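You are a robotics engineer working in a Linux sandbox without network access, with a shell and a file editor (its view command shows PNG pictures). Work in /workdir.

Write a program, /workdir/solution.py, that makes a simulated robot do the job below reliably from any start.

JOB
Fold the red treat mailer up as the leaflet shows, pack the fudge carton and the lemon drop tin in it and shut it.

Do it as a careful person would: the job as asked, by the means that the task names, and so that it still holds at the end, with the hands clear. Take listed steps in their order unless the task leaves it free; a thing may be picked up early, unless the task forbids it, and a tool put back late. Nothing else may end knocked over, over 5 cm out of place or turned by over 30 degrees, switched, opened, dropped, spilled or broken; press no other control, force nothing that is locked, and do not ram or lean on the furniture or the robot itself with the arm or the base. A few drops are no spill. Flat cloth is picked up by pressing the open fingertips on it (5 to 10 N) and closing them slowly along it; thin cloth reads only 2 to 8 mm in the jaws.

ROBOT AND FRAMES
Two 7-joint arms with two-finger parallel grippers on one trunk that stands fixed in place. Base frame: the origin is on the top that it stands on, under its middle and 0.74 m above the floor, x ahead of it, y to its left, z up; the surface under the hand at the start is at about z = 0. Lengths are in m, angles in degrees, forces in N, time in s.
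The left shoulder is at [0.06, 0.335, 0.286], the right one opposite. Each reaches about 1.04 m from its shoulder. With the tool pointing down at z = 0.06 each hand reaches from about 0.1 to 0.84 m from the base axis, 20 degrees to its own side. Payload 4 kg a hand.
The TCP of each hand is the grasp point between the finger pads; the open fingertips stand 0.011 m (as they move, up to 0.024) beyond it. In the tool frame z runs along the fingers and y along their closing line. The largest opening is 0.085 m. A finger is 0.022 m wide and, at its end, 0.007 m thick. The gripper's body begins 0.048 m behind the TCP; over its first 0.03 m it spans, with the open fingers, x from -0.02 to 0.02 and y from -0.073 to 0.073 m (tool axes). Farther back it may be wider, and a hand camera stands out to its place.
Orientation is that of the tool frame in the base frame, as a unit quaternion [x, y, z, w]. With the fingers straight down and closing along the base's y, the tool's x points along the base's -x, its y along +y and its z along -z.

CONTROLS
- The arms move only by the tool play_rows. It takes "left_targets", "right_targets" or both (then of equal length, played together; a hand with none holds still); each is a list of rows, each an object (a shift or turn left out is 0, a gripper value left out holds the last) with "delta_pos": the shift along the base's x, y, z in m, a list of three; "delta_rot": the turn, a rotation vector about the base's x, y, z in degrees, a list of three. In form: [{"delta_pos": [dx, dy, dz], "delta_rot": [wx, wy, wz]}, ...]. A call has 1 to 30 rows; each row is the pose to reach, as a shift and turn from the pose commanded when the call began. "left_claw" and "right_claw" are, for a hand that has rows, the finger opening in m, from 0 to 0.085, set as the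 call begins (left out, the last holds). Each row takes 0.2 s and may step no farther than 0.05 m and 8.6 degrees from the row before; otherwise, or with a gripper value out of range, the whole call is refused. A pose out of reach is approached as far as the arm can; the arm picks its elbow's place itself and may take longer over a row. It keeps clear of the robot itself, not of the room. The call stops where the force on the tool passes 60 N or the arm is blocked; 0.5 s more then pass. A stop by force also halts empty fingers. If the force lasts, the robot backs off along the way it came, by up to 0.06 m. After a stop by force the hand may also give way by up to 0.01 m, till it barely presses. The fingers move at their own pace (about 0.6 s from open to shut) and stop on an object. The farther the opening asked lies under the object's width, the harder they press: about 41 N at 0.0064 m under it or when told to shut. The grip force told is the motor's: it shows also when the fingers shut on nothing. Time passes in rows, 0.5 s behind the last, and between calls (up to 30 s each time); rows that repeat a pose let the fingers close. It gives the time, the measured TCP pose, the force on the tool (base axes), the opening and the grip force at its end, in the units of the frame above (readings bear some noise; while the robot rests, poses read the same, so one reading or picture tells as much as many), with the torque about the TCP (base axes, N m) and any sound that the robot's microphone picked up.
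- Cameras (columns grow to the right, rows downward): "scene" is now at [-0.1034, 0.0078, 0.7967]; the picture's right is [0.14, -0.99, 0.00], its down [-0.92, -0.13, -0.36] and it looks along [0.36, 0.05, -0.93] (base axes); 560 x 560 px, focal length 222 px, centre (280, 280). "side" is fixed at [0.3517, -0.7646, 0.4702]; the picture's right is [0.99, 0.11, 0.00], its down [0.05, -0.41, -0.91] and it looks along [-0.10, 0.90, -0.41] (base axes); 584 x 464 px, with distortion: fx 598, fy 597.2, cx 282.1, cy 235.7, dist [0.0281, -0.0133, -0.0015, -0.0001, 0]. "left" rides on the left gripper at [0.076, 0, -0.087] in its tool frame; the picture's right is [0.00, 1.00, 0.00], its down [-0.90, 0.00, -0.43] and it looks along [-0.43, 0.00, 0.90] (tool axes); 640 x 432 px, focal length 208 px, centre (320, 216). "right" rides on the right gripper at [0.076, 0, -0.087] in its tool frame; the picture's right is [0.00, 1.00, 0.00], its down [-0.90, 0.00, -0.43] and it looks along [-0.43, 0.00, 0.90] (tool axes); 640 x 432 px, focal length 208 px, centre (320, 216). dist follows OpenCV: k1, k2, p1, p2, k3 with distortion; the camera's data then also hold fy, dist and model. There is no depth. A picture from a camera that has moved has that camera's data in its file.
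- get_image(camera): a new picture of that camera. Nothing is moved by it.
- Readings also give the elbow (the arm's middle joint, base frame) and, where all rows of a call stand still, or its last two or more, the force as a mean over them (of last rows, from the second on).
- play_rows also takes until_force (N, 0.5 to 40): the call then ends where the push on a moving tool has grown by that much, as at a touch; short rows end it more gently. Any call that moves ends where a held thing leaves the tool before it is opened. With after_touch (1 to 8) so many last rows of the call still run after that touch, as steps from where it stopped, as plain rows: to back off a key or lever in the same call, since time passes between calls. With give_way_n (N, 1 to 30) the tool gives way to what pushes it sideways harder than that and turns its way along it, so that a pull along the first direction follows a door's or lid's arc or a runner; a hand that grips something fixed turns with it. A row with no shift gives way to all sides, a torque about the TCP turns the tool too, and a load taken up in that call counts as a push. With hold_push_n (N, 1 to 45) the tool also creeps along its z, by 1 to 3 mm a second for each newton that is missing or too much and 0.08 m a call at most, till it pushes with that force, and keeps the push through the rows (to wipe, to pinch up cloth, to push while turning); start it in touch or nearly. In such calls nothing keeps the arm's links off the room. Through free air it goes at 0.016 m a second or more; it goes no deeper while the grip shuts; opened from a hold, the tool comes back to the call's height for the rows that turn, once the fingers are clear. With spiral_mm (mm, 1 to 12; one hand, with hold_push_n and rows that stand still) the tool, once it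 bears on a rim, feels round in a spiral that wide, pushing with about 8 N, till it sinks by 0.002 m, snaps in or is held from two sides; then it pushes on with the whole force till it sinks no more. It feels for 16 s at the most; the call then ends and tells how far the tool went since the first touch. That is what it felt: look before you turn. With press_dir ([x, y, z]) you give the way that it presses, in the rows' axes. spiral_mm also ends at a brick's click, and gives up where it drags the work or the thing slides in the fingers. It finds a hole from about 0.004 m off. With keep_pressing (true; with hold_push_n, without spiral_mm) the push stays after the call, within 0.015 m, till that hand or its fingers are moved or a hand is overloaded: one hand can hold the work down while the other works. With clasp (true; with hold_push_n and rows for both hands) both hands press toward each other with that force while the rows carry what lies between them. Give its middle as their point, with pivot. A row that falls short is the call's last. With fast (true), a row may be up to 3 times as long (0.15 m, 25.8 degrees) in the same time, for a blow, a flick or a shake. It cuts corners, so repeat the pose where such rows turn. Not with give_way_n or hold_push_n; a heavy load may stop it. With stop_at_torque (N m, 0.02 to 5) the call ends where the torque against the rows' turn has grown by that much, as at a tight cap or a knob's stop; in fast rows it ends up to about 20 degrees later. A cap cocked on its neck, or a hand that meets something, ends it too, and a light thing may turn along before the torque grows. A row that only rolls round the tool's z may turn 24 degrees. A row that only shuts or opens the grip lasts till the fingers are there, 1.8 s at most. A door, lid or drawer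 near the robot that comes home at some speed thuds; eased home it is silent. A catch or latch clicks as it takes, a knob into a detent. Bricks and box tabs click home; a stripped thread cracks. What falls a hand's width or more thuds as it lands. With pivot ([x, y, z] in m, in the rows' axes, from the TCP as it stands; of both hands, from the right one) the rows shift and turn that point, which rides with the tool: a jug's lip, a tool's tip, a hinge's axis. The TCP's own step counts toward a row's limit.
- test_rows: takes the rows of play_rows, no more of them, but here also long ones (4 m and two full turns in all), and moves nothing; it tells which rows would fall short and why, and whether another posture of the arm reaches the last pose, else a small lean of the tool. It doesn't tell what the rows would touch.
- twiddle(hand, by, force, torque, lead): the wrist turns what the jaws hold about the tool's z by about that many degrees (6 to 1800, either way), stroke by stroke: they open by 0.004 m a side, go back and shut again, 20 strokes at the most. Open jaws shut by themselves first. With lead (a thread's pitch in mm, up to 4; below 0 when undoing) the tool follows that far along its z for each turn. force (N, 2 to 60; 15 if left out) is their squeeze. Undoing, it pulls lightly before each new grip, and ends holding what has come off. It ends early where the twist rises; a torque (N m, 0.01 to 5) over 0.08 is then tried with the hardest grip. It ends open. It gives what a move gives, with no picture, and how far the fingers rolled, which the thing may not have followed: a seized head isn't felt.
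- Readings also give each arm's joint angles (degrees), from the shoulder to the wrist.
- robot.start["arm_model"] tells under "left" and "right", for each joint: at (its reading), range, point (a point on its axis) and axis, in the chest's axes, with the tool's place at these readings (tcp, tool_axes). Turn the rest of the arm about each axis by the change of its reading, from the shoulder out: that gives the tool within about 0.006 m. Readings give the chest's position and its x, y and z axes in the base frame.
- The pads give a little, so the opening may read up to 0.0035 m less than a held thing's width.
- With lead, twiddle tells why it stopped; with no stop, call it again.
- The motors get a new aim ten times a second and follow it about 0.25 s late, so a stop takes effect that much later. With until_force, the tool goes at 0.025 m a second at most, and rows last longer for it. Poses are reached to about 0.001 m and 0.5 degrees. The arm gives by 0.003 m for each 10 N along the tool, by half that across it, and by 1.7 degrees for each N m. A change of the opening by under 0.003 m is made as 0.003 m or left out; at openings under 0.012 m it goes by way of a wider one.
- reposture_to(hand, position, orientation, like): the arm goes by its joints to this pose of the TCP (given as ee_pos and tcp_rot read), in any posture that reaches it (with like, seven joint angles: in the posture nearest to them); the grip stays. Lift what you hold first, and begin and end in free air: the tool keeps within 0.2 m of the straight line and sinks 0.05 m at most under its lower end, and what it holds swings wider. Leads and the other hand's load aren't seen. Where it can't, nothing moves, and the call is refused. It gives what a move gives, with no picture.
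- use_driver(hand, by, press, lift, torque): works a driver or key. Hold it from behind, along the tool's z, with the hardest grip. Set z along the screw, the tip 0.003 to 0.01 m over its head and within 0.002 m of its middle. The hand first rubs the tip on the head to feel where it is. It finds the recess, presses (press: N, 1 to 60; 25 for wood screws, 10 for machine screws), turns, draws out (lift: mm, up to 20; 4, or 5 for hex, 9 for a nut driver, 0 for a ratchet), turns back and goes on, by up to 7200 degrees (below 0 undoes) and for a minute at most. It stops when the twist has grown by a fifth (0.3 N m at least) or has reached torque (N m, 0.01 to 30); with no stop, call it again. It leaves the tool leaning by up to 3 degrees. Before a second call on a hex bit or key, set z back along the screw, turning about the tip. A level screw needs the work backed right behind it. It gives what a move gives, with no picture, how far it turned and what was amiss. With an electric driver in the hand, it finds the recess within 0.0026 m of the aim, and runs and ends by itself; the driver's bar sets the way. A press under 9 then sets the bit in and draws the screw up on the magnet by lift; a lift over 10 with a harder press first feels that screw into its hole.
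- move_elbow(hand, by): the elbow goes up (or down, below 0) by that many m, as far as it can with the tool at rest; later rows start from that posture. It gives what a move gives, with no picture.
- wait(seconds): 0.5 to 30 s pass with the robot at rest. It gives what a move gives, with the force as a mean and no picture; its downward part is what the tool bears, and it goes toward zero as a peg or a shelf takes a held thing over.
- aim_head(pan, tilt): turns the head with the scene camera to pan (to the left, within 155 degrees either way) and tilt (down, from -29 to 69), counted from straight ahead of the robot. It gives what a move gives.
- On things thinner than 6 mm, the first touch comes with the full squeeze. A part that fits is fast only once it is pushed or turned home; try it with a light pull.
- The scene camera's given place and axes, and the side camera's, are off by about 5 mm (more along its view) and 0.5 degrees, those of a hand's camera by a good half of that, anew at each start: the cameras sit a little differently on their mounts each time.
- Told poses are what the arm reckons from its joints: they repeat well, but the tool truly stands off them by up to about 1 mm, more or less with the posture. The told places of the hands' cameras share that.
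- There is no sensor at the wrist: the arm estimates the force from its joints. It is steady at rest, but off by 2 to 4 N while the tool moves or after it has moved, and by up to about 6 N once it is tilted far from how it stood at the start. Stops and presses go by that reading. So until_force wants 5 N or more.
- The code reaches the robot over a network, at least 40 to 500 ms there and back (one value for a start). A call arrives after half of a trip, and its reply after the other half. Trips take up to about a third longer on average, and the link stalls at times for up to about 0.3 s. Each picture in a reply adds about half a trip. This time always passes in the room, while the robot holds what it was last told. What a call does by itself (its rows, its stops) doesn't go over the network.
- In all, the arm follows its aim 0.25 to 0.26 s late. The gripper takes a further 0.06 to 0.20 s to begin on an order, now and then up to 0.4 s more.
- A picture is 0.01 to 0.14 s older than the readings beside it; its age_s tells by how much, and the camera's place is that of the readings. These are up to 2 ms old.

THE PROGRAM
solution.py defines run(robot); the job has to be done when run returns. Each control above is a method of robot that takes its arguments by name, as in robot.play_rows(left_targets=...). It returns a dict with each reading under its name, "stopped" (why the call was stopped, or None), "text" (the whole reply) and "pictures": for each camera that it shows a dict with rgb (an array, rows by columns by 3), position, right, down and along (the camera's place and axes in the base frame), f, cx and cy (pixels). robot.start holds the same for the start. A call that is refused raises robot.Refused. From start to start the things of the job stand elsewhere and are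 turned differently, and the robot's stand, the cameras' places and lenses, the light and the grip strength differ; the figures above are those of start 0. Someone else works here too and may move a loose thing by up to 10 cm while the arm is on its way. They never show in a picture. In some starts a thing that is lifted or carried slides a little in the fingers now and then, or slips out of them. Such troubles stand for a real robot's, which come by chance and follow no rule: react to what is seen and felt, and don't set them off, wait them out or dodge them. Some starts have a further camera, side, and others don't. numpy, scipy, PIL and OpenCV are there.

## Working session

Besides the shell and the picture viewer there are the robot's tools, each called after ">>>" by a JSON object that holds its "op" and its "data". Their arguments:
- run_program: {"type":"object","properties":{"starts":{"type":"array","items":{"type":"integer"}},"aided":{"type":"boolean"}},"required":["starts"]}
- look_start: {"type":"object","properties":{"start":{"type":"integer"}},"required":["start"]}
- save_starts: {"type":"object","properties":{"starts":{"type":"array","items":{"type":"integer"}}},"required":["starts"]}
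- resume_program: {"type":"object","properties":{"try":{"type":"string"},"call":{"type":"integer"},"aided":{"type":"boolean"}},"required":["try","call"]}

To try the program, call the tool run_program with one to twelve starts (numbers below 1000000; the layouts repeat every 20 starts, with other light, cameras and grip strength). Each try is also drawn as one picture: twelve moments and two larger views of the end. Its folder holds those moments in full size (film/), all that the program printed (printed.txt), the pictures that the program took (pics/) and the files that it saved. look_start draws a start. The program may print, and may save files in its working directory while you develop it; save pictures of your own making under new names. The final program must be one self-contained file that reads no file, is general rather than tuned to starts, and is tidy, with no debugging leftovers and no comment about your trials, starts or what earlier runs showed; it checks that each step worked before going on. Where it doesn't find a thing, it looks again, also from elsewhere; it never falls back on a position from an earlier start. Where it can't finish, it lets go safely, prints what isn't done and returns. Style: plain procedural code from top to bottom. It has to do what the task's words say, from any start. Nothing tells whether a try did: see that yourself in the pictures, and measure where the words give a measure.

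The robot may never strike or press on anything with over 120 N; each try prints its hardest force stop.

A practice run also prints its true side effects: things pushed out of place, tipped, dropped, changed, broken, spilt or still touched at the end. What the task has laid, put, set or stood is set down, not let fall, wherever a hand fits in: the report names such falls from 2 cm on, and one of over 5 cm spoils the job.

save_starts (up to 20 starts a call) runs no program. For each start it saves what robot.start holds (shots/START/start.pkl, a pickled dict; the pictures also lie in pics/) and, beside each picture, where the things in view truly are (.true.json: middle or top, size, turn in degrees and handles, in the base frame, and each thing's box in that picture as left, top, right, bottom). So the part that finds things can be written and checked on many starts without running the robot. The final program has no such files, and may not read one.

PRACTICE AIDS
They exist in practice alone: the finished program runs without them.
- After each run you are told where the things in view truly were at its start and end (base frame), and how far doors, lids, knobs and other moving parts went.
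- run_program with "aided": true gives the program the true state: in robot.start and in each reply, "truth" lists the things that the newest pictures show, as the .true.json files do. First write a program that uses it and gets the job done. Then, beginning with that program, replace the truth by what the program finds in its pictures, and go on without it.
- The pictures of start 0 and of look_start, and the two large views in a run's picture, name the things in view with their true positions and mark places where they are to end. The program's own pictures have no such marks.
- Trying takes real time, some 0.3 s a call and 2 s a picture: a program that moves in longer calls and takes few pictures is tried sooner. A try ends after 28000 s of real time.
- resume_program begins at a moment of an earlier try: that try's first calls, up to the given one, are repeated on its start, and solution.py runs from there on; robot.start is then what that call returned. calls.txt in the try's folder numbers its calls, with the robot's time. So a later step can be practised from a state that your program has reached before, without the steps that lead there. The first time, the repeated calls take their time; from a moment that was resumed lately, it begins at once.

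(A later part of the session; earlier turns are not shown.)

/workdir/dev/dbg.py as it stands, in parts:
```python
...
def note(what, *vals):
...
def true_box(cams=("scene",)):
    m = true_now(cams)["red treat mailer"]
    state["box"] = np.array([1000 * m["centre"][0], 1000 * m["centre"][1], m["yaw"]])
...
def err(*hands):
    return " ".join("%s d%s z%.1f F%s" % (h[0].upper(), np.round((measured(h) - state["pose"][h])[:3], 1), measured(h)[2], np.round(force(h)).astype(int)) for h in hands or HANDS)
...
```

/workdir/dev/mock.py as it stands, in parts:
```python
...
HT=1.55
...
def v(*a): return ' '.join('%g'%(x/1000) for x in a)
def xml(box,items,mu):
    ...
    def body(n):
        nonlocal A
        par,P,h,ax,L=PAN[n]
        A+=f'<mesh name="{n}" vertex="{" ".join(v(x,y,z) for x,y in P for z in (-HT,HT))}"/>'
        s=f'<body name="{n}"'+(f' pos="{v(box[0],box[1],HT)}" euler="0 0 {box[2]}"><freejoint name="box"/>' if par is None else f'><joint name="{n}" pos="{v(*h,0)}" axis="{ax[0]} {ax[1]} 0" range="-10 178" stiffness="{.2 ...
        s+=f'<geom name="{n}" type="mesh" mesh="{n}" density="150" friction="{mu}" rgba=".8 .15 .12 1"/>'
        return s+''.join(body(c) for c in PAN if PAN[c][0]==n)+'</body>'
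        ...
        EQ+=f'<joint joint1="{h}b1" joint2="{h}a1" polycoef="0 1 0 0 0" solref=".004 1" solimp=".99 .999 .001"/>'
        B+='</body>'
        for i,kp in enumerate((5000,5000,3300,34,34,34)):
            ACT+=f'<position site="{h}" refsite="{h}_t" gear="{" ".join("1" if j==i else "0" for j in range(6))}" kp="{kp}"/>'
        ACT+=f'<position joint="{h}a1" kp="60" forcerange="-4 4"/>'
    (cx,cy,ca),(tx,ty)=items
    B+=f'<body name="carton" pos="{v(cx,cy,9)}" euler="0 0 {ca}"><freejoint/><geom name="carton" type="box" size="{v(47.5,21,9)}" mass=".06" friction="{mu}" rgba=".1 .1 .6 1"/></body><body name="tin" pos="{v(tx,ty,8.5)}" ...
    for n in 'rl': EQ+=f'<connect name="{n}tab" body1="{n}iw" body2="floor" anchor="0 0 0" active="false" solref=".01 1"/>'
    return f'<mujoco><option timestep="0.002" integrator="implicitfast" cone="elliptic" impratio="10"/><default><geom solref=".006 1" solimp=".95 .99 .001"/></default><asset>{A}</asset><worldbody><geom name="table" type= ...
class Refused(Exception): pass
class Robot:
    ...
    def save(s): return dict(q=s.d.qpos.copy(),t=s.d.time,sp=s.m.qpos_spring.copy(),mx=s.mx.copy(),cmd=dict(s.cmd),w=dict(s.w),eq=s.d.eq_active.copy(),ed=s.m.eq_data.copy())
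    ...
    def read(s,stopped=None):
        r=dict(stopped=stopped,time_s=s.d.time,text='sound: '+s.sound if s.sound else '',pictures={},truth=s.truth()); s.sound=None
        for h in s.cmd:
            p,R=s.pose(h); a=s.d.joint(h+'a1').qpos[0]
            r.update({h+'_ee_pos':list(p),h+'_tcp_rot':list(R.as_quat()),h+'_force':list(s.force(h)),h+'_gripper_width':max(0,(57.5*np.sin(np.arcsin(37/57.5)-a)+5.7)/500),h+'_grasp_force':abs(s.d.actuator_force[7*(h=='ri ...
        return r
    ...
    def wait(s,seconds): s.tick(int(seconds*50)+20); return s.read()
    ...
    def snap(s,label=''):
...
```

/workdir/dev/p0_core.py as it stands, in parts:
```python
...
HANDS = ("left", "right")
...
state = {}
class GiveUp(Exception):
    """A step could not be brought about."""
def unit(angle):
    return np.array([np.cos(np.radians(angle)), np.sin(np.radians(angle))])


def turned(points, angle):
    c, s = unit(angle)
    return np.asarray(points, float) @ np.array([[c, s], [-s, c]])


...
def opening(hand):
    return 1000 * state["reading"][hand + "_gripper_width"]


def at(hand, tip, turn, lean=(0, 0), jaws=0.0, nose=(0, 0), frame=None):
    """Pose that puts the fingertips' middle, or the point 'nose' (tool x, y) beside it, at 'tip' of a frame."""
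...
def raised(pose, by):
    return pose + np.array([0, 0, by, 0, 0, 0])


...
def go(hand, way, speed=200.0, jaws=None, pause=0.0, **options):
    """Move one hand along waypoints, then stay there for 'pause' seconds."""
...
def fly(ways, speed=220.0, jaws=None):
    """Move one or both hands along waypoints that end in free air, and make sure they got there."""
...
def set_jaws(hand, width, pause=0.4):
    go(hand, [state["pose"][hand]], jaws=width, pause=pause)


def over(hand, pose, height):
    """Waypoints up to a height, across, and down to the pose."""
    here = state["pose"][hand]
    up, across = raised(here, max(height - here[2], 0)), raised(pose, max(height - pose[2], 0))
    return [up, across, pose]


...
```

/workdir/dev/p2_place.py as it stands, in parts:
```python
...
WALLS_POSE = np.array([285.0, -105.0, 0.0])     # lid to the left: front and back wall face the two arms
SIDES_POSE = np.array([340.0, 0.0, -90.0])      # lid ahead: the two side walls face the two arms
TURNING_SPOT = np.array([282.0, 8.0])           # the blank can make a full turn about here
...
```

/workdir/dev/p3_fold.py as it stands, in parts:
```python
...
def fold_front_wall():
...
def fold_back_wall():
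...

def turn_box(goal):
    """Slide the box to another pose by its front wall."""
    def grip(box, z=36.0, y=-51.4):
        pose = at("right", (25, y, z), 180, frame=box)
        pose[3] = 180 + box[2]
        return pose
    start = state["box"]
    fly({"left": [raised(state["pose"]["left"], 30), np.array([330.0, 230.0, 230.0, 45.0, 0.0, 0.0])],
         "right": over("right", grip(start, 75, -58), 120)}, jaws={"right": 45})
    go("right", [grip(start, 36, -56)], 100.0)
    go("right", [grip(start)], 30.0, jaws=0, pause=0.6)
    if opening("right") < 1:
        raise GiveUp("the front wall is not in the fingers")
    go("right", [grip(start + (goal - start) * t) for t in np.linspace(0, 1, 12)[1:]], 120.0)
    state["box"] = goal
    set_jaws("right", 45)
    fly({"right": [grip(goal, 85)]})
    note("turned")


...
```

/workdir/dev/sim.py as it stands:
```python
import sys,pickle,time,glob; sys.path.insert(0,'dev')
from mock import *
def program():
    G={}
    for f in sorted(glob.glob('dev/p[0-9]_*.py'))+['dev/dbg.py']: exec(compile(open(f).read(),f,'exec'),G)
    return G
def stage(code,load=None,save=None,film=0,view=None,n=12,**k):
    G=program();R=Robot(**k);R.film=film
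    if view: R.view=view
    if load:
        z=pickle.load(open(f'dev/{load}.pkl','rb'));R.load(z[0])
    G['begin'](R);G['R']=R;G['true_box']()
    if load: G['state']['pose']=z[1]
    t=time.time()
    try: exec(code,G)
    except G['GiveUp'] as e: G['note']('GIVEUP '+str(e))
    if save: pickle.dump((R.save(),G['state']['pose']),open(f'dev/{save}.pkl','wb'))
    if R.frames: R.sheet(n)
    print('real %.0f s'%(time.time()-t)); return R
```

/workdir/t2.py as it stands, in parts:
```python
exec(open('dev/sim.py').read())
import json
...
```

```bash
cd /workdir && python3 - <<'E'
s=open('dev/p3_fold.py').read()
i=s.index('def turn_box(goal)')
s=s[:i]+'''def hand_at(side):
    """The hand that belongs to that end of the box (+1 or -1 along its x)."""
    return HANDS[side > 0]


def wall_grip(side, box=None, z=18.0, y=-51.4, tilt=0.0):
    """That end's hand on the front wall; with a tilt it raises the box's other end off the table."""
    x, z = turned((-38.0, z), -tilt) + (93.0, 0.0)
    return at(hand_at(side), (x * side, y, z), 90 - 90 * side, ((15 + tilt) * side, 0), frame=box)


def grip_front_wall(side):
    """Take the front wall with that end's hand; the other hand then lets go of it."""
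    hand, other = hand_at(side), hand_at(-side)
    fly({hand: over(hand, wall_grip(side, z=70, y=-57), 125)}, jaws={hand: 45})
    go(hand, [wall_grip(side, y=-54)], 100.0)
    go(hand, [wall_grip(side)], 30.0, jaws=0, pause=0.6)
    if opening(hand) < 1:
        raise GiveUp("the front wall is not in the fingers")
    if state.get("holder") == other:
        set_jaws(other, 30)
        fly({other: [wall_grip(-side, z=75)]})
    state["holder"] = hand


def slide_box(side, goal):
    """That end's hand slides the box to another pose by the front wall."""
    start = state["box"]
    count = int(abs(goal[2] - start[2]) / 8) + 1
    go(hand_at(side), [wall_grip(side, start + (goal - start) * (i + 1) / count) for i in range(count)], 120.0)
    state["box"] = goal
    note("slid")


def ear_pose(side, end, angle, clear=0.0, z=22.0):
    """Shut fingers on the outer face of an ear that is folded by this angle; end is -1 at the front wall."""
    along, normal = unit(angle), unit(angle - 90)
    x, y = np.array([90.0, -57.0 if end > 0 else -51.4]) + 36 * along + (np.abs(normal) @ (11, 7) + 1.5 + clear) * normal
    lean = (np.interp(angle, [30, 100], [38, 14]), np.interp(angle, [0, 70], [0, -24])) if end > 0 else (14, -5)
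    return at(hand_at(side), (x * side, -y * end, z), 90 - 90 * side, (lean[0] * side, lean[1]))


def fold_ears(side):
    """Sweep each ear round, well past square, so that it springs back to about square."""
    hand = hand_at(side)

    def outside(y, z, lean):
        return at(hand, (175 * side, y, z), 90 - 90 * side, (lean * side, 0))
    fly({hand: over(hand, outside(-20, 70, 25), 110)}, jaws={hand: 0})
    for end, approach in ((1, outside(78, 25, 38)), (-1, outside(-78, 25, 14))):
        fly({hand: [approach, ear_pose(side, end, 0, 14)]})
        go(hand, [ear_pose(side, end, angle) for angle in np.linspace(0, 160, 14)], 70.0, pause=1.6)
        note("ear", err(hand))
        fly({hand: [ear_pose(side, end, 130), ear_pose(side, end, 105), ear_pose(side, end, 80, 8),
                    outside(0, 25, 20)]}, 150.0)
    note("ears")


def roll_side(side):
    """Raise the outer wall, roll the inner wall over the ears and pinch the two together until the tab clicks."""
    hand, holder = hand_at(side), hand_at(-side)

    def pose(x, z, lean, aside, width):
        """x, z: the inner face of the inner fingertip."""
        return at(hand, (x * side, -14, z), 90, (lean * side, -aside), jaws=width, nose=(0, -side * (width / 2 + 7)))
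    fly({hand: over(hand, pose(240, 12, 25, 0, 0), 40)}, jaws={hand: 0})
    go(holder, [wall_grip(-side, tilt=9)], 40.0)
    note("tilted")
    go(hand, [pose(196, 10, 28, 0, 0), pose(190, 30, 30, 0, 0)], 100.0)
    go(holder, [wall_grip(-side)], 40.0)
    note("caught")
    go(hand, [pose(*knot, 0) for knot in ROLL1], 70.0)
    note("up", err(hand))
    go(hand, [pose(*knot, 36) for knot in ROLL2], 60.0, jaws=36)
    note("rolled", err(hand))
    go(hand, [pose(70, 14, 0, 14, 22), pose(78, 14, 0, 14, 10)], 25.0, jaws=0, pause=1.0)
    note("pinched", opening(hand), err(hand))
    set_jaws(hand, 26)
    fly({hand: [raised(state["pose"][hand], 70)]})
    note("side")


ROLL1 = [(175, 55, 30, 0), (150, 75, 30, 0), (120, 85, 30, 3), (90, 85, 30, 8)]
ROLL2 = [(62, 80, 30, 12), (55, 62, 25, 14), (54, 45, 14, 14), (54, 30, 4, 14), (56, 16, 0, 14)]
'''
open('dev/p3_fold.py','w').write(s)
s=open('dev/p2_place.py').read()
s=s.replace("SIDES_POSE = np.array([340.0, 0.0, -90.0])","SIDES_POSE = np.array([410.0, 0.0, -90.0])")
open('dev/p2_place.py','w').write(s)
s=open('dev/sim.py').read()
s=s.replace("if load: G['state']['pose']=z[1]","if load: G['state'].update(z[1])").replace("(R.save(),G['state']['pose'])","(R.save(),{k:v for k,v in G['state'].items() if k not in('robot','reading')})")
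open('dev/sim.py','w').write(s)
E
cat > t.py <<'E'
exec(open('dev/sim.py').read())
import io,contextlib
with contextlib.redirect_stdout(io.StringIO()) as f: stage('fold_front_wall();fold_back_wall()',save='walls')
print(f.getvalue()[-200:])
stage('''true_box();fly({"left": [raised(state["pose"]["left"], 30), np.array([380.0, 230.0, 230.0, 45.0, 0.0, 0.0])]})
grip_front_wall(1);slide_box(1,SIDES_POSE+(0,-30,0));fold_ears(-1)
grip_front_wall(-1);slide_box(-1,SIDES_POSE+(0,30,0));fold_ears(1)''',load='walls',save='ears',film=3,view=(0,89,1,(0,0,0)),n=20)
E
python3 t.py
```

```text
=14 rbe=-6 riw=2 rwt=-3 tf=43 || Rpada~riw:7 Rpadb~riw:7 Lwrist~WIDE:6 Lback~tf:1
  96 back wall  | off -1.5 -6.7 1.7 tilt 0 bw=78 fw=78 lid=12 riw=3 rwt=-3 tf=42 || Rpada~riw:7 Rpadb~riw:7
real 11 s

 104 GIVEUP the front wall is not in the fingers  | off 0.9 0.3 0.3 tilt 0 bw=77 fw=90 lid=11 tf=42 || Rpada~riw:7 Rpadb~riw:7 Rlinkb~fw:31 Rlinka~fw:36
real 1 s
```

```bash
cd /workdir && sed -i 's/def wall_grip(side, box=None, z=18.0/def wall_grip(side, box=None, z=30.0/' dev/p3_fold.py && cat > t.py <<'E'
exec(open('dev/sim.py').read())
stage('''true_box();fly({"left": [raised(state["pose"]["left"], 30), np.array([380.0, 230.0, 230.0, 45.0, 0.0, 0.0])]})
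grip_front_wall(1);slide_box(1,SIDES_POSE+(0,-30,0));fold_ears(-1)
grip_front_wall(-1);slide_box(-1,SIDES_POSE+(0,30,0));fold_ears(1)''',load='walls',save='ears',film=3,view=(0,89,1,(0,0,0)),n=20)
E
python3 t.py
```

```text
 110 slid  | off -0.7 0.0 0.0 tilt 2 bw=78 fw=88 lid=12 tf=42 || Rpada~riw:7 Rpadb~riw:7
 120 ear L d[-0.2  0.2  0.4] z43.6 F[-1  1  1] | off 2.1 0.3 -0.2 tilt 4 bw=69 fw=86 lbe=150 lid=11 tf=42 || Lbkb~lbe:2 Rlinka~fw:12 Rlinkb~fw:20 Lpadb~lbe:3 Lcoupb~lfe:2 Lpada~lbe:5 Lcoupb~fw:9
 129 ear L d[1.1 0.3 0.1] z45.3 F[6 2 0] | off 5.0 -3.3 2.6 tilt 4 bw=78 fw=88 lbe=86 lfe=150 lid=12 low=4 tf=42 || Lcoupb~fw:3 Lpada~lbe:2 Lcoupb~lfe:9 Rlinkb~fw:26 Rlinka~fw:33 Lbka~lfe:3 Lpada~lfe:3 Lpadb~lfe:4 Lfolb~lfe:8 Lbkb~lfe:3 Lfolb~fw:5
 131 ears  | off 5.2 -0.4 0.0 tilt 8 bw=77 fw=82 lbe=86 lfe=86 lid=11 tf=42 || Lfolb~fw:5 Lbkb~lfe:4 Lpadb~lfe:1 Rlinka~fw:19 Rlinkb~fw:18
 140 slid  | off 6.8 -0.3 0.0 tilt 6 bw=77 fw=84 lbe=86 lfe=84 lid=11 low=2 tf=42 || Rlinka~fw:21 Rlinkb~fw:21 Llinka~lfe:9 Llinkb~fw:14
 149 ear R d[-0.4  0.1  0.7] z43.9 F[-2  1  2] | off 3.9 0.3 0.0 tilt 4 bw=68 fw=86 lbe=86 lfe=85 lid=11 rbe=152 rfe=-2 tf=42 || Llinka~lfe:19 Llinkb~fw:24 Llinka~fw:23 Rbka~rbe:3 Rpada~rbe:3 Rcoupa~rfe:5 Rpadb~rbe:5 Rcoupa~fw:13
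 157 ear R d[ 1.1 -0.3  0.2] z45.4 F[ 6 -1  1] | off 0.4 -3.5 -2.6 tilt 4 bw=78 fw=88 lbe=86 lfe=86 lid=12 rbe=87 rfe=154 row=4 tf=42 || Llinka~lfe:16 Rpadb~rbe:4 Rcoupa~fw:6 Rcoupa~rfe:8 Llinka~fw:27 Llinkb~fw:22 Rbkb~rfe:2 Rpadb~rfe:6 Rpada~rfe:3 Rfola~rfe:8 Rbka~rfe:4 Rfola~fw:7
 159 ears  | off -0.6 -0.5 -0.1 tilt 7 bw=77 fw=83 lbe=86 lfe=86 lid=11 rbe=87 rfe=88 tf=42 || Rfola~fw:5 Rbka~rfe:3 Rpada~rfe:1 Llinkb~fw:32 Llinka~fw:14
real 5 s
```

```bash
cd /workdir && python3 -c "import mujoco;print(mujoco.__version__)" && python3 - <<'E'
s=open('dev/mock.py').read()
s=s.replace('cone="elliptic" impratio="10"/>','cone="elliptic" impratio="10"><flag multiccd="enable"/></option>')
open('dev/mock.py','w').write(s)
s=open('dev/p3_fold.py').read()
s=s.replace("clear=0.0, z=22.0","clear=0.0, z=29.0").replace("np.interp(angle, [0, 70], [0, -24])) if end > 0 else (14, -5)","np.interp(angle, [0, 70], [0, -17])) if end > 0 else (14, 3)")
open('dev/p3_fold.py','w').write(s)
E
python3 t.py
```

```text
3.10.0
 110 slid  | off -0.7 0.0 0.0 tilt 2 bw=78 fw=88 lid=12 tf=42 || Rpada~riw:7 Rpadb~riw:7
 120 ear L d[-0.6 -0.2  0.5] z51.8 F[-3 -1  2] | off 0.2 0.7 -0.3 tilt 7 bw=62 fw=83 lbe=143 lid=10 tf=42 || Lbkb~lbe:3 Rlinka~fw:29 Rlinkb~fw:31 Lpadb~lbe:4 Lpada~lbe:10
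 129 ear L d[0.7 0.1 0.2] z52.5 F[3 0 1] | off 4.9 -1.7 0.6 tilt 7 bw=77 fw=83 lbe=82 lfe=155 lid=11 tf=42 || Lpada~lbe:6 Lpadb~lbe:1 Rlinkb~fw:29 Lbka~lfe:5 Rlinka~fw:29 Lpada~lfe:3 Lpadb~lfe:3 Lbkb~lfe:5 Lfolb~lfe:8 Lfolb~fw:8 Lcoupb~fw:4
 131 ears  | off 4.7 -0.9 0.0 tilt 10 bw=77 fw=80 lbe=82 lfe=89 lid=11 tf=42 || Lbkb~lfe:3 Rlinkb~fw:19 Lpadb~lfe:2
 140 slid  | off 7.8 -0.3 0.0 tilt 6 bw=77 fw=84 lbe=82 lfe=89 lid=11 low=2 tf=42 || Rlinka~fw:30 Rlinkb~fw:30 Llinka~lfe:15 Llinkb~fw:30 Llinka~fw:22
 149 ear R d[-0.5  0.1  0.4] z51.7 F[-2  1  1] | off 7.3 0.7 0.3 tilt 6 bw=65 fw=84 lbe=82 lfe=92 lid=11 rbe=146 tf=42 || Llinka~lfe:37 Rbka~rbe:2 Rpada~rbe:3 Rcoupb~rlw:1 Rpadb~rbe:11 Llinkb~fw:16 Llinka~fw:8
 157 ear R d[ 0.4  0.1 -0. ] z52.3 F[2 0 0] | off 8.9 -1.3 -0.6 tilt 5 bw=77 fw=84 lbe=82 lfe=91 lid=11 rbe=82 rfe=162 tf=42 || Rpadb~rbe:15 Llinka~lfe:37 Rbkb~rfe:2 Rpadb~rfe:3 Llinka~fw:27 Rpada~rfe:3 Rbka~rfe:4 Llinkb~fw:22 Rfola~fw:6
 159 ears  | off 8.3 -0.3 -0.1 tilt 6 bw=77 fw=84 lbe=82 lfe=90 lid=11 rbe=82 rfe=93 tf=42 || Rbka~rfe:3 Llinkb~fw:18 Llinka~lfe:24 Rpada~rfe:1
real 5 s
```

```bash
cd /workdir && cat > t.py <<'E'
exec(open('dev/sim.py').read())
stage('''true_box();fly({"left": [raised(state["pose"]["left"], 30), np.array([380.0, 230.0, 230.0, 45.0, 0.0, 0.0])]})
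R.frames.clear()
grip_front_wall(1);note("g",opening("right"),err("right"));slide_box(1,SIDES_POSE+(0,-30,0));note("g",opening("right"),err("right"));robot=R;R.wait(5);note("w",err("right"));R.snap();R.view=(-90,0,1.6);R.snap()''',load='walls',film=3,view=(180,0,1.6),n=8)
E
python3 t.py
```

```text
 104 g 2.5 R d[ 0.  -0.1  0.1] z53.3 F[0 0 0] | off -0.1 0.0 0.0 tilt 0 bw=78 fw=90 lid=12 tf=42 || Rpada~riw:7 Rpadb~riw:7
 110 slid  | off -0.7 0.0 0.0 tilt 2 bw=78 fw=88 lid=12 tf=42 || 
 110 g 2.5 R d[-0.  -0.   0.1] z53.3 F[0 0 0] | off -0.7 0.0 0.0 tilt 2 bw=78 fw=88 lid=12 tf=42 || 
 110 w R d[-0.  -0.   0.1] z53.3 F[0 0 0] | off -1.1 -0.1 0.0 tilt 5 bw=77 fw=85 lid=12 tf=42 || 
real 1 s
```

View /workdir/v.png

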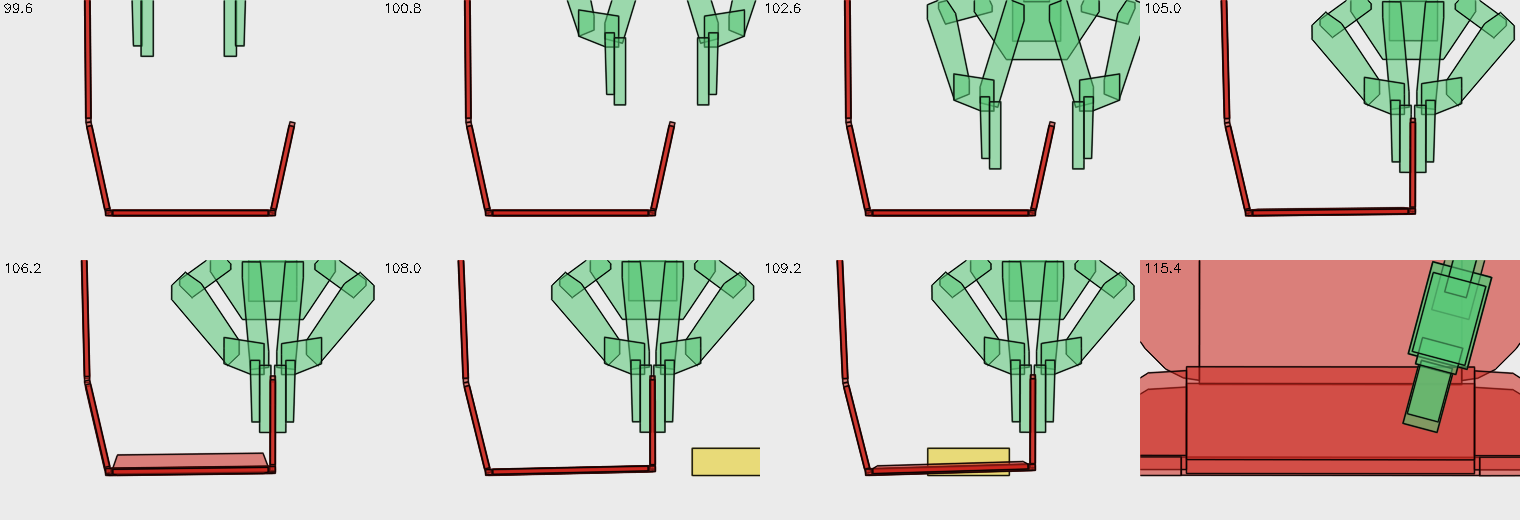

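```bash
cd /workdir && sed -i 's/cone="elliptic" impratio="10">/cone="elliptic" impratio="10" noslip_iterations="4">/' dev/mock.py && cat > t.py <<'E'
exec(open('dev/sim.py').read())
stage('''true_box();fly({"left": [raised(state["pose"]["left"], 30), np.array([380.0, 230.0, 230.0, 45.0, 0.0, 0.0])]})
grip_front_wall(1);slide_box(1,SIDES_POSE+(0,-30,0));fold_ears(-1)
grip_front_wall(-1);slide_box(-1,SIDES_POSE+(0,30,0));fold_ears(1)''',load='walls',save='ears')
stage('''roll_side(1)''',load='ears',save='roll1',film=2,view=(-90,0,1.1,(80,0,0)),n=20)
E
python3 t.py
```

```text
 110 slid  | off -0.3 0.1 -0.2 tilt 5 bw=77 fw=85 lid=11 tf=42 || Rpada~riw:7 Rpadb~riw:7 Rlinka~fw:25
 120 ear L d[-0.5 -0.1  0.4] z51.7 F[-2 -1  1] | off 1.7 0.1 -0.3 tilt 9 bw=61 fw=80 lbe=142 lid=10 tf=42 || Rlinkb~fw:36 Rlinka~fw:27 Lbkb~lbe:3 Lpadb~lbe:2 Lpada~lbe:8
 129 ear L d[0.6 0.2 0.3] z52.5 F[3 1 1] | off 6.9 -1.6 1.1 tilt 8 bw=77 fw=82 lbe=81 lfe=153 lid=11 low=3 tf=42 || Lpada~lbe:7 Rlinkb~fw:29 Rlinka~fw:33 Lbka~lfe:3 Lpada~lfe:6 Lpadb~lfe:4 Lfolb~lfe:8 Lbkb~lfe:5 Lfolb~fw:7
 131 ears  | off 7.7 -1.2 0.1 tilt 12 bw=77 fw=78 lbe=81 lfe=89 lid=11 tf=42 || Lbkb~lfe:2 Lpadb~lfe:1 Rlinka~fw:24
 140 slid  | off 10.5 -0.3 0.0 tilt 8 bw=77 fw=84 lbe=81 lfe=88 lid=11 low=5 tf=42 || Rlinka~fw:39 Rlinkb~fw:45 Llinka~lfe:20 Lfola~lfe:2 Llinkb~fw:20 Llinka~fw:10
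 149 ear R d[-0.5  0.1  0.4] z51.7 F[-2  1  1] | off 8.7 0.7 0.3 tilt 6 bw=62 fw=84 lbe=81 lfe=91 lid=10 rbe=145 tf=42 || Llinka~lfe:33 Rpada~rfe:21 Rpadb~rfe:15 Llinka~fw:25 Rbka~rbe:3 Llinkb~fw:26 Rpada~rbe:3 Rpadb~rbe:12 Rcoupa~rfe:1
 157 ear R d[0.4 0.1 0.1] z52.4 F[2 0 0] | off 10.7 -1.4 -0.4 tilt 6 bw=77 fw=84 lbe=81 lfe=88 lid=11 rbe=84 rfe=162 tf=42 || Rpadb~rbe:17 Llinka~fw:25 Llinka~lfe:24 Llinkb~fw:21 Rbkb~rfe:2 Lfola~lfe:12 Rpadb~rfe:4 Rpada~rfe:4 Rbka~rfe:4 Rfola~fw:2
 159 ears  | off 10.5 -0.3 -0.1 tilt 6 bw=77 fw=84 lbe=81 lfe=87 lid=11 rbe=84 rfe=93 tf=42 || Rbka~rfe:3 Llinka~lfe:26 Lfola~lfe:17 Llinkb~fw:28 Rpada~rfe:1
real 5 s
 164 tilted  | off 8.6 -0.3 0.0 tilt 11 bw=77 fw=84 lbe=81 lfe=86 lid=11 low=9 rbe=84 rfe=93 tf=42 || Lfola~lfe:4 Rwrist~WIDE:4 Llinkb~fw:30 Llinka~fw:22
 167 caught  | off 7.3 -0.1 0.0 tilt 5 bw=77 fw=85 lbe=81 lfe=89 lid=11 rbe=84 rfe=93 riw=5 row=23 rwt=8 tf=42 || Lfola~lfe:20 Rfolb~riw:5 Rbkb~riw:10 Llinka~lfe:22 Llinkb~fw:18 Llinka~fw:34
 170 up R d[-0.  -0.4  0.4] z102.5 F[ 0 -2  1] | off 7.0 -0.2 0.0 tilt 5 bw=77 fw=85 lbe=81 lfe=89 lid=12 rbe=91 rfe=94 riw=10 row=90 rwt=24 tf=42 || Rbkb~riw:2 Rfolb~riw:7 Llinkb~fw:15 Rpadb~riw:3
 173 rolled R d[-0.  -1.5  2.3] z40.6 F[ 1 -8  8] | off 3.9 0.8 1.1 tilt 5 bw=77 fw=85 lbe=81 lfe=89 lid=22 low=3 rbe=89 rfe=90 riw=84 row=88 rwt=69 tf=86 || Rpadb~riw:5 Rpada~row:16 Llinka~lfe:7 Rcam~tf:13 Rlinkb~fw:12 Rlinka~row:1
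 176 pinched 8.0 R d[-0.2 -1.4  0.3] z37.9 F[-1 -7  1] | off 0.8 0.5 0.3 tilt 6 bw=78 fw=84 lbe=81 lfe=89 lid=11 rbe=90 rfe=90 riw=112 row=90 rwt=69 tf=43 || Rlinkb~fw:4 Rcam~tf:8 Rlinka~row:2 Rpada~row:38 Rpadb~riw:35 Rvis~tf:3 Llinka~fw:14 Llinka~lfe:6
 178 side  | off 2.5 -0.3 0.0 tilt 6 bw=79 fw=84 lbe=81 lfe=89 lid=12 rbe=89 rfe=90 riw=103 row=89 rwt=76 tf=43 || Rpada~row:12 Rpadb~riw:16 Llinkb~fw:8
real 2 s
```

View /workdir/v.png

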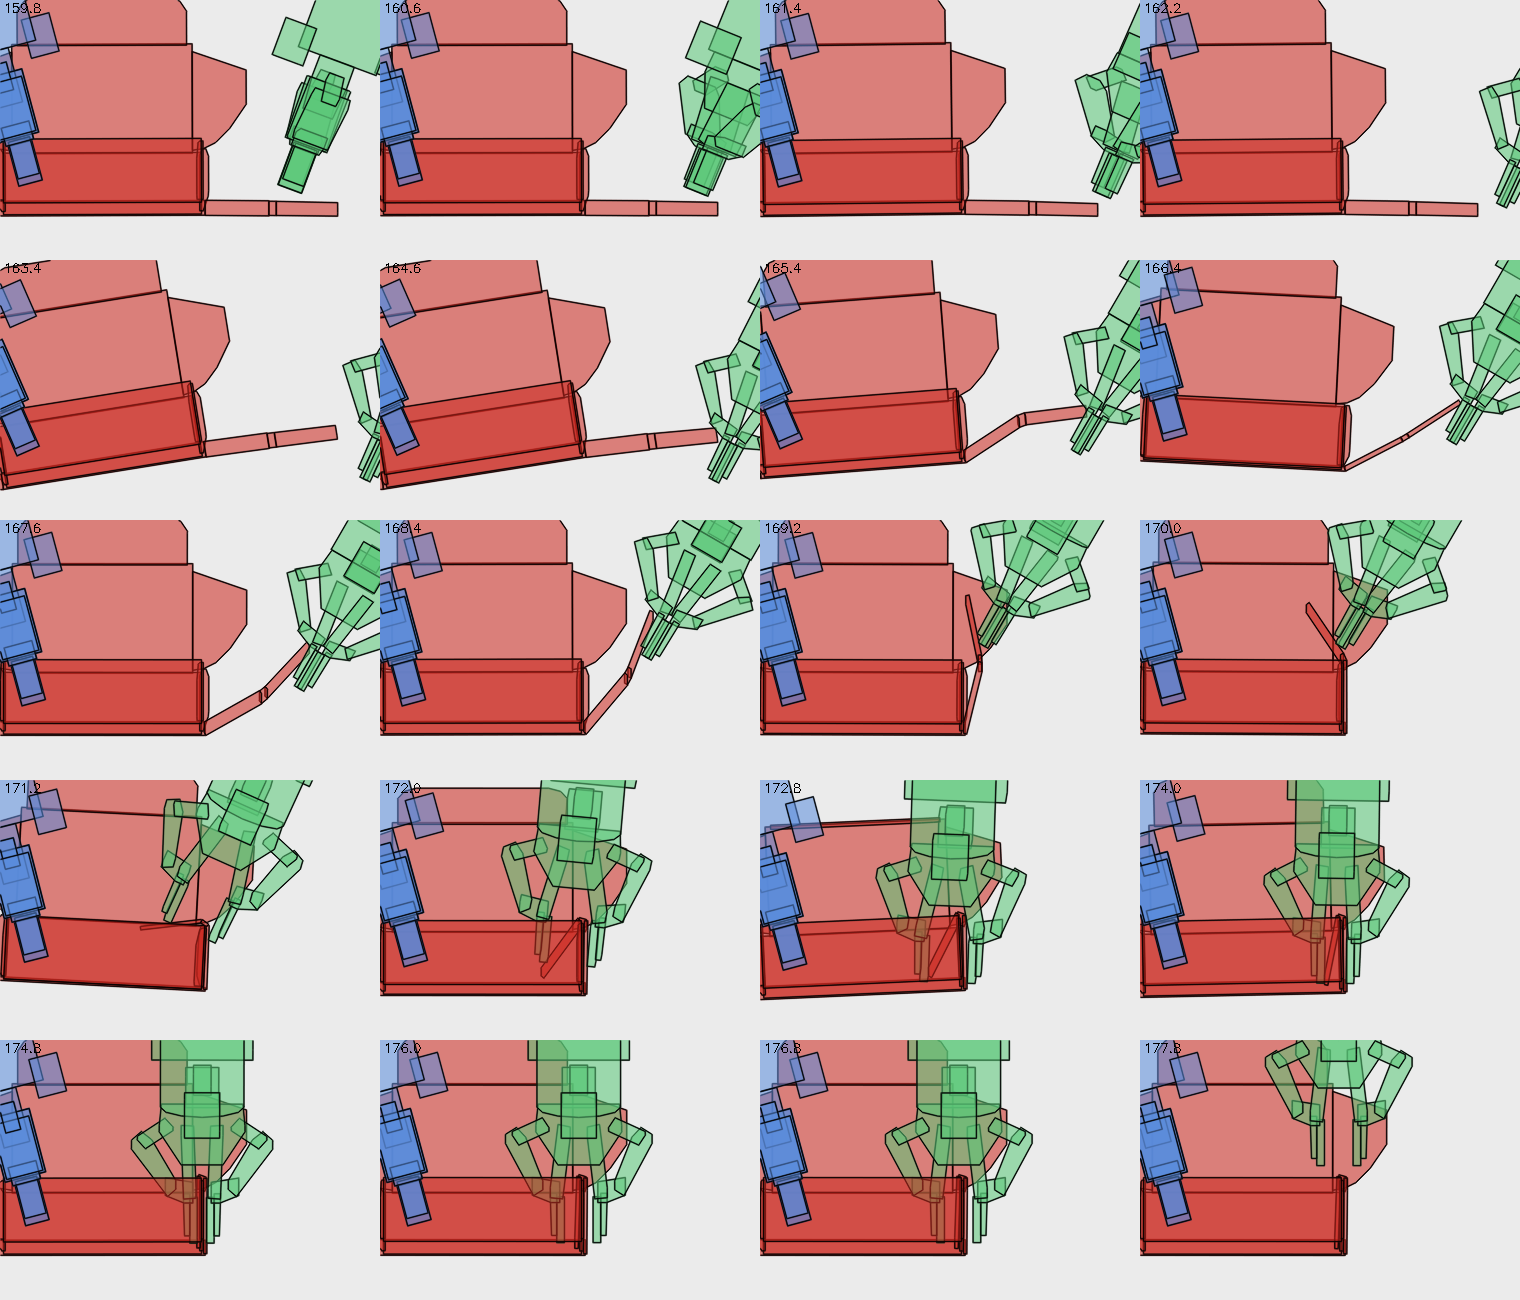

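```bash
cd /workdir && python3 - <<'E'
s=open('dev/mock.py').read()
s=s.replace('''        s+=f'<geom name="{n}" type="mesh" mesh="{n}" density''','''        (x0,y0),(x1,y1)=np.min(P,0),np.max(P,0)
        shape=f'type="box" pos="{v((x0+x1)/2,(y0+y1)/2,0)}" size="{v((x1-x0)/2,(y1-y0)/2,HT)}"' if len(P)==4 and 'iw' not in n else f'type="mesh" mesh="{n}"'
        s+=f'<geom name="{n}" {shape} density''')
open('dev/mock.py','w').write(s)
s=open('dev/p3_fold.py').read()
s=s.replace("fly({other: [wall_grip(-side, z=75)]})","fly({other: [wall_grip(-side, z=85)]})")
s=s.replace("(lean * side, -aside), jaws=width, nose=(0, -side * (width / 2 + 7)))","(lean * side, -aside), jaws=width, nose=(0, -side * (width / 2 + 7)))").replace("(x * side, -14, z), 90,","(x * side, -10, z), 90,")
s=s.replace("[pose(70, 14, 0, 14, 22), pose(78, 14, 0, 14, 10)]","[pose(69, 23, 0, 20, 22), pose(78, 23, 0, 20, 10)]")
s=s.replace("ROLL1 = [(175, 55, 30, 0), (150, 75, 30, 0), (120, 85, 30, 3), (90, 85, 30, 8)]","ROLL1 = [(180, 60, 30, 0), (152, 85, 30, 0), (120, 96, 30, 5), (90, 96, 30, 12)]")
s=s.replace("ROLL2 = [(62, 80, 30, 12), (55, 62, 25, 14), (54, 45, 14, 14), (54, 30, 4, 14), (56, 16, 0, 14)]","ROLL2 = [(62, 84, 30, 18), (54, 62, 25, 20), (53, 45, 14, 20), (54, 32, 4, 20), (56, 23, 0, 20)]")
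s=s.replace("go(hand, [pose(196, 10, 28, 0, 0), pose(190, 30, 30, 0, 0)], 100.0)","go(hand, [pose(212, 20, 28, 0, 0), pose(200, 33, 30, 0, 0)], 100.0)")
s=s.replace("pose(240, 12, 25, 0, 0), 40)","pose(230, 18, 25, 0, 0), 50)")
open('dev/p3_fold.py','w').write(s)
E
cat > t.py <<'E'
exec(open('dev/sim.py').read())
stage('''true_box();fly({"left": [raised(state["pose"]["left"], 30), np.array([380.0, 230.0, 230.0, 45.0, 0.0, 0.0])]})
grip_front_wall(1);slide_box(1,SIDES_POSE+(0,-30,0));fold_ears(-1)
grip_front_wall(-1);slide_box(-1,SIDES_POSE+(0,30,0));fold_ears(1)''',load='walls',save='ears')
stage('''roll_side(1);grip_front_wall(1);slide_box(1,SIDES_POSE+(0,-30,0));roll_side(-1)''',load='ears',save='sides')
E
python3 t.py
```

```text
 110 slid  | off -0.1 0.0 0.1 tilt 0 bw=78 fw=90 lid=12 tf=42 || Rpada~riw:6 Rpadb~riw:6
 120 ear L d[-0.2  0.9  0.2] z51.5 F[-1  4  0] | off 2.8 1.9 -1.8 tilt 0 bw=68 fw=90 lbe=144 lid=11 llw=120 tf=42 || Lbkb~lbe:1 Lcoupa~llw:7 Lpadb~lbe:2 Lpada~lbe:3
 129 ear L d[0.4 1.2 0.6] z52.9 F[2 6 2] | off 2.3 0.3 -0.8 tilt 1 bw=79 fw=90 lbe=82 lfe=161 lid=14 llw=119 tf=42 || Lcoupa~llw:6 Lpada~lbe:1 Lbka~lfe:1 Lpada~lfe:1 Lpadb~lfe:2 Lbkb~lfe:2
 131 ears  | off 0.8 -0.0 0.0 tilt 0 bw=78 fw=90 lbe=82 lfe=93 lid=12 llw=69 tf=42 || Lbkb~lfe:2 Lcoupa~llw:3 Lpadb~lfe:1
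 140 slid  | off 1.0 -0.0 -0.1 tilt 0 bw=78 fw=90 lbe=82 lfe=93 lid=12 llw=69 tf=42 || 
 149 ear R d[-0.3 -0.8  0.2] z51.5 F[-1 -4  0] | off -1.5 1.9 1.7 tilt 0 bw=65 fw=90 lbe=82 lfe=93 lid=11 llw=69 rbe=144 rlw=117 tf=42 || Rbka~rbe:1 Rpada~rbe:2 Rcoupb~rlw:7 Rpadb~rbe:2
 157 ear R d[ 0.3 -1.1  0.6] z52.8 F[ 2 -5  1] | off -1.2 0.3 0.7 tilt 1 bw=78 fw=90 lbe=82 lfe=93 lid=14 llw=69 rbe=82 rfe=161 rlw=120 tf=42 || Rcoupb~rlw:5 Rpadb~rbe:2 Rbkb~rfe:1 Rpadb~rfe:2 Rpada~rfe:2 Rbka~rfe:2
 159 ears  | off 0.2 -0.0 0.0 tilt 0 bw=78 fw=89 lbe=82 lfe=93 lid=12 llw=69 rbe=82 rfe=93 rlw=69 tf=42 || Rbka~rfe:2 Rcoupb~rlw:3 Rpada~rfe:1
real 6 s
 164 tilted  | off -1.3 -0.1 -0.1 tilt 9 bw=78 fw=89 lbe=82 lfe=93 lid=12 llw=69 low=9 rbe=82 rfe=93 rlw=69 tf=42 || 
 167 caught  | off -0.1 0.2 0.1 tilt 0 bw=78 fw=90 lbe=82 lfe=93 lid=12 llw=69 rbe=82 rfe=93 riw=9 rlw=69 row=14 rwt=9 tf=42 || Rbkb~riw:1
 170 up R d[-0.1 -1.   0.8] z113.7 F[ 0 -4  2] | off -0.7 0.1 0.1 tilt 0 bw=76 fw=90 lbe=82 lfe=93 lid=14 llw=69 rbe=83 rfe=93 riw=23 rlw=98 row=68 rwt=34 tf=42 || Rbkb~riw:1 Rpadb~riw:5
 171 GIVEUP the right hand was stopped: force  | off -0.1 0.2 0.0 tilt 0 bw=76 fw=90 lbe=82 lfe=93 lid=11 llw=69 rbe=89 rfe=93 riw=33 rlw=68 row=89 rwt=41 tf=42 || Rpadb~riw:7 Rpada~rwt:9 Rpada~row:41
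real 1 s
```

```bash
cd /workdir && cat > t.py <<'E'
exec(open('dev/sim.py').read())
stage('''true_box();fly({"left": [raised(state["pose"]["left"], 30), np.array([380.0, 230.0, 230.0, 45.0, 0.0, 0.0])]})
grip_front_wall(1);slide_box(1,SIDES_POSE+(0,-30,0));R.frames.clear();fold_ears(-1);del R.frames[17:]''',load='walls',film=2,view=(-90,89,1.3,(-80,30,0)),n=12)
E
python3 t.py >/dev/null
```

```text
(no output)
```

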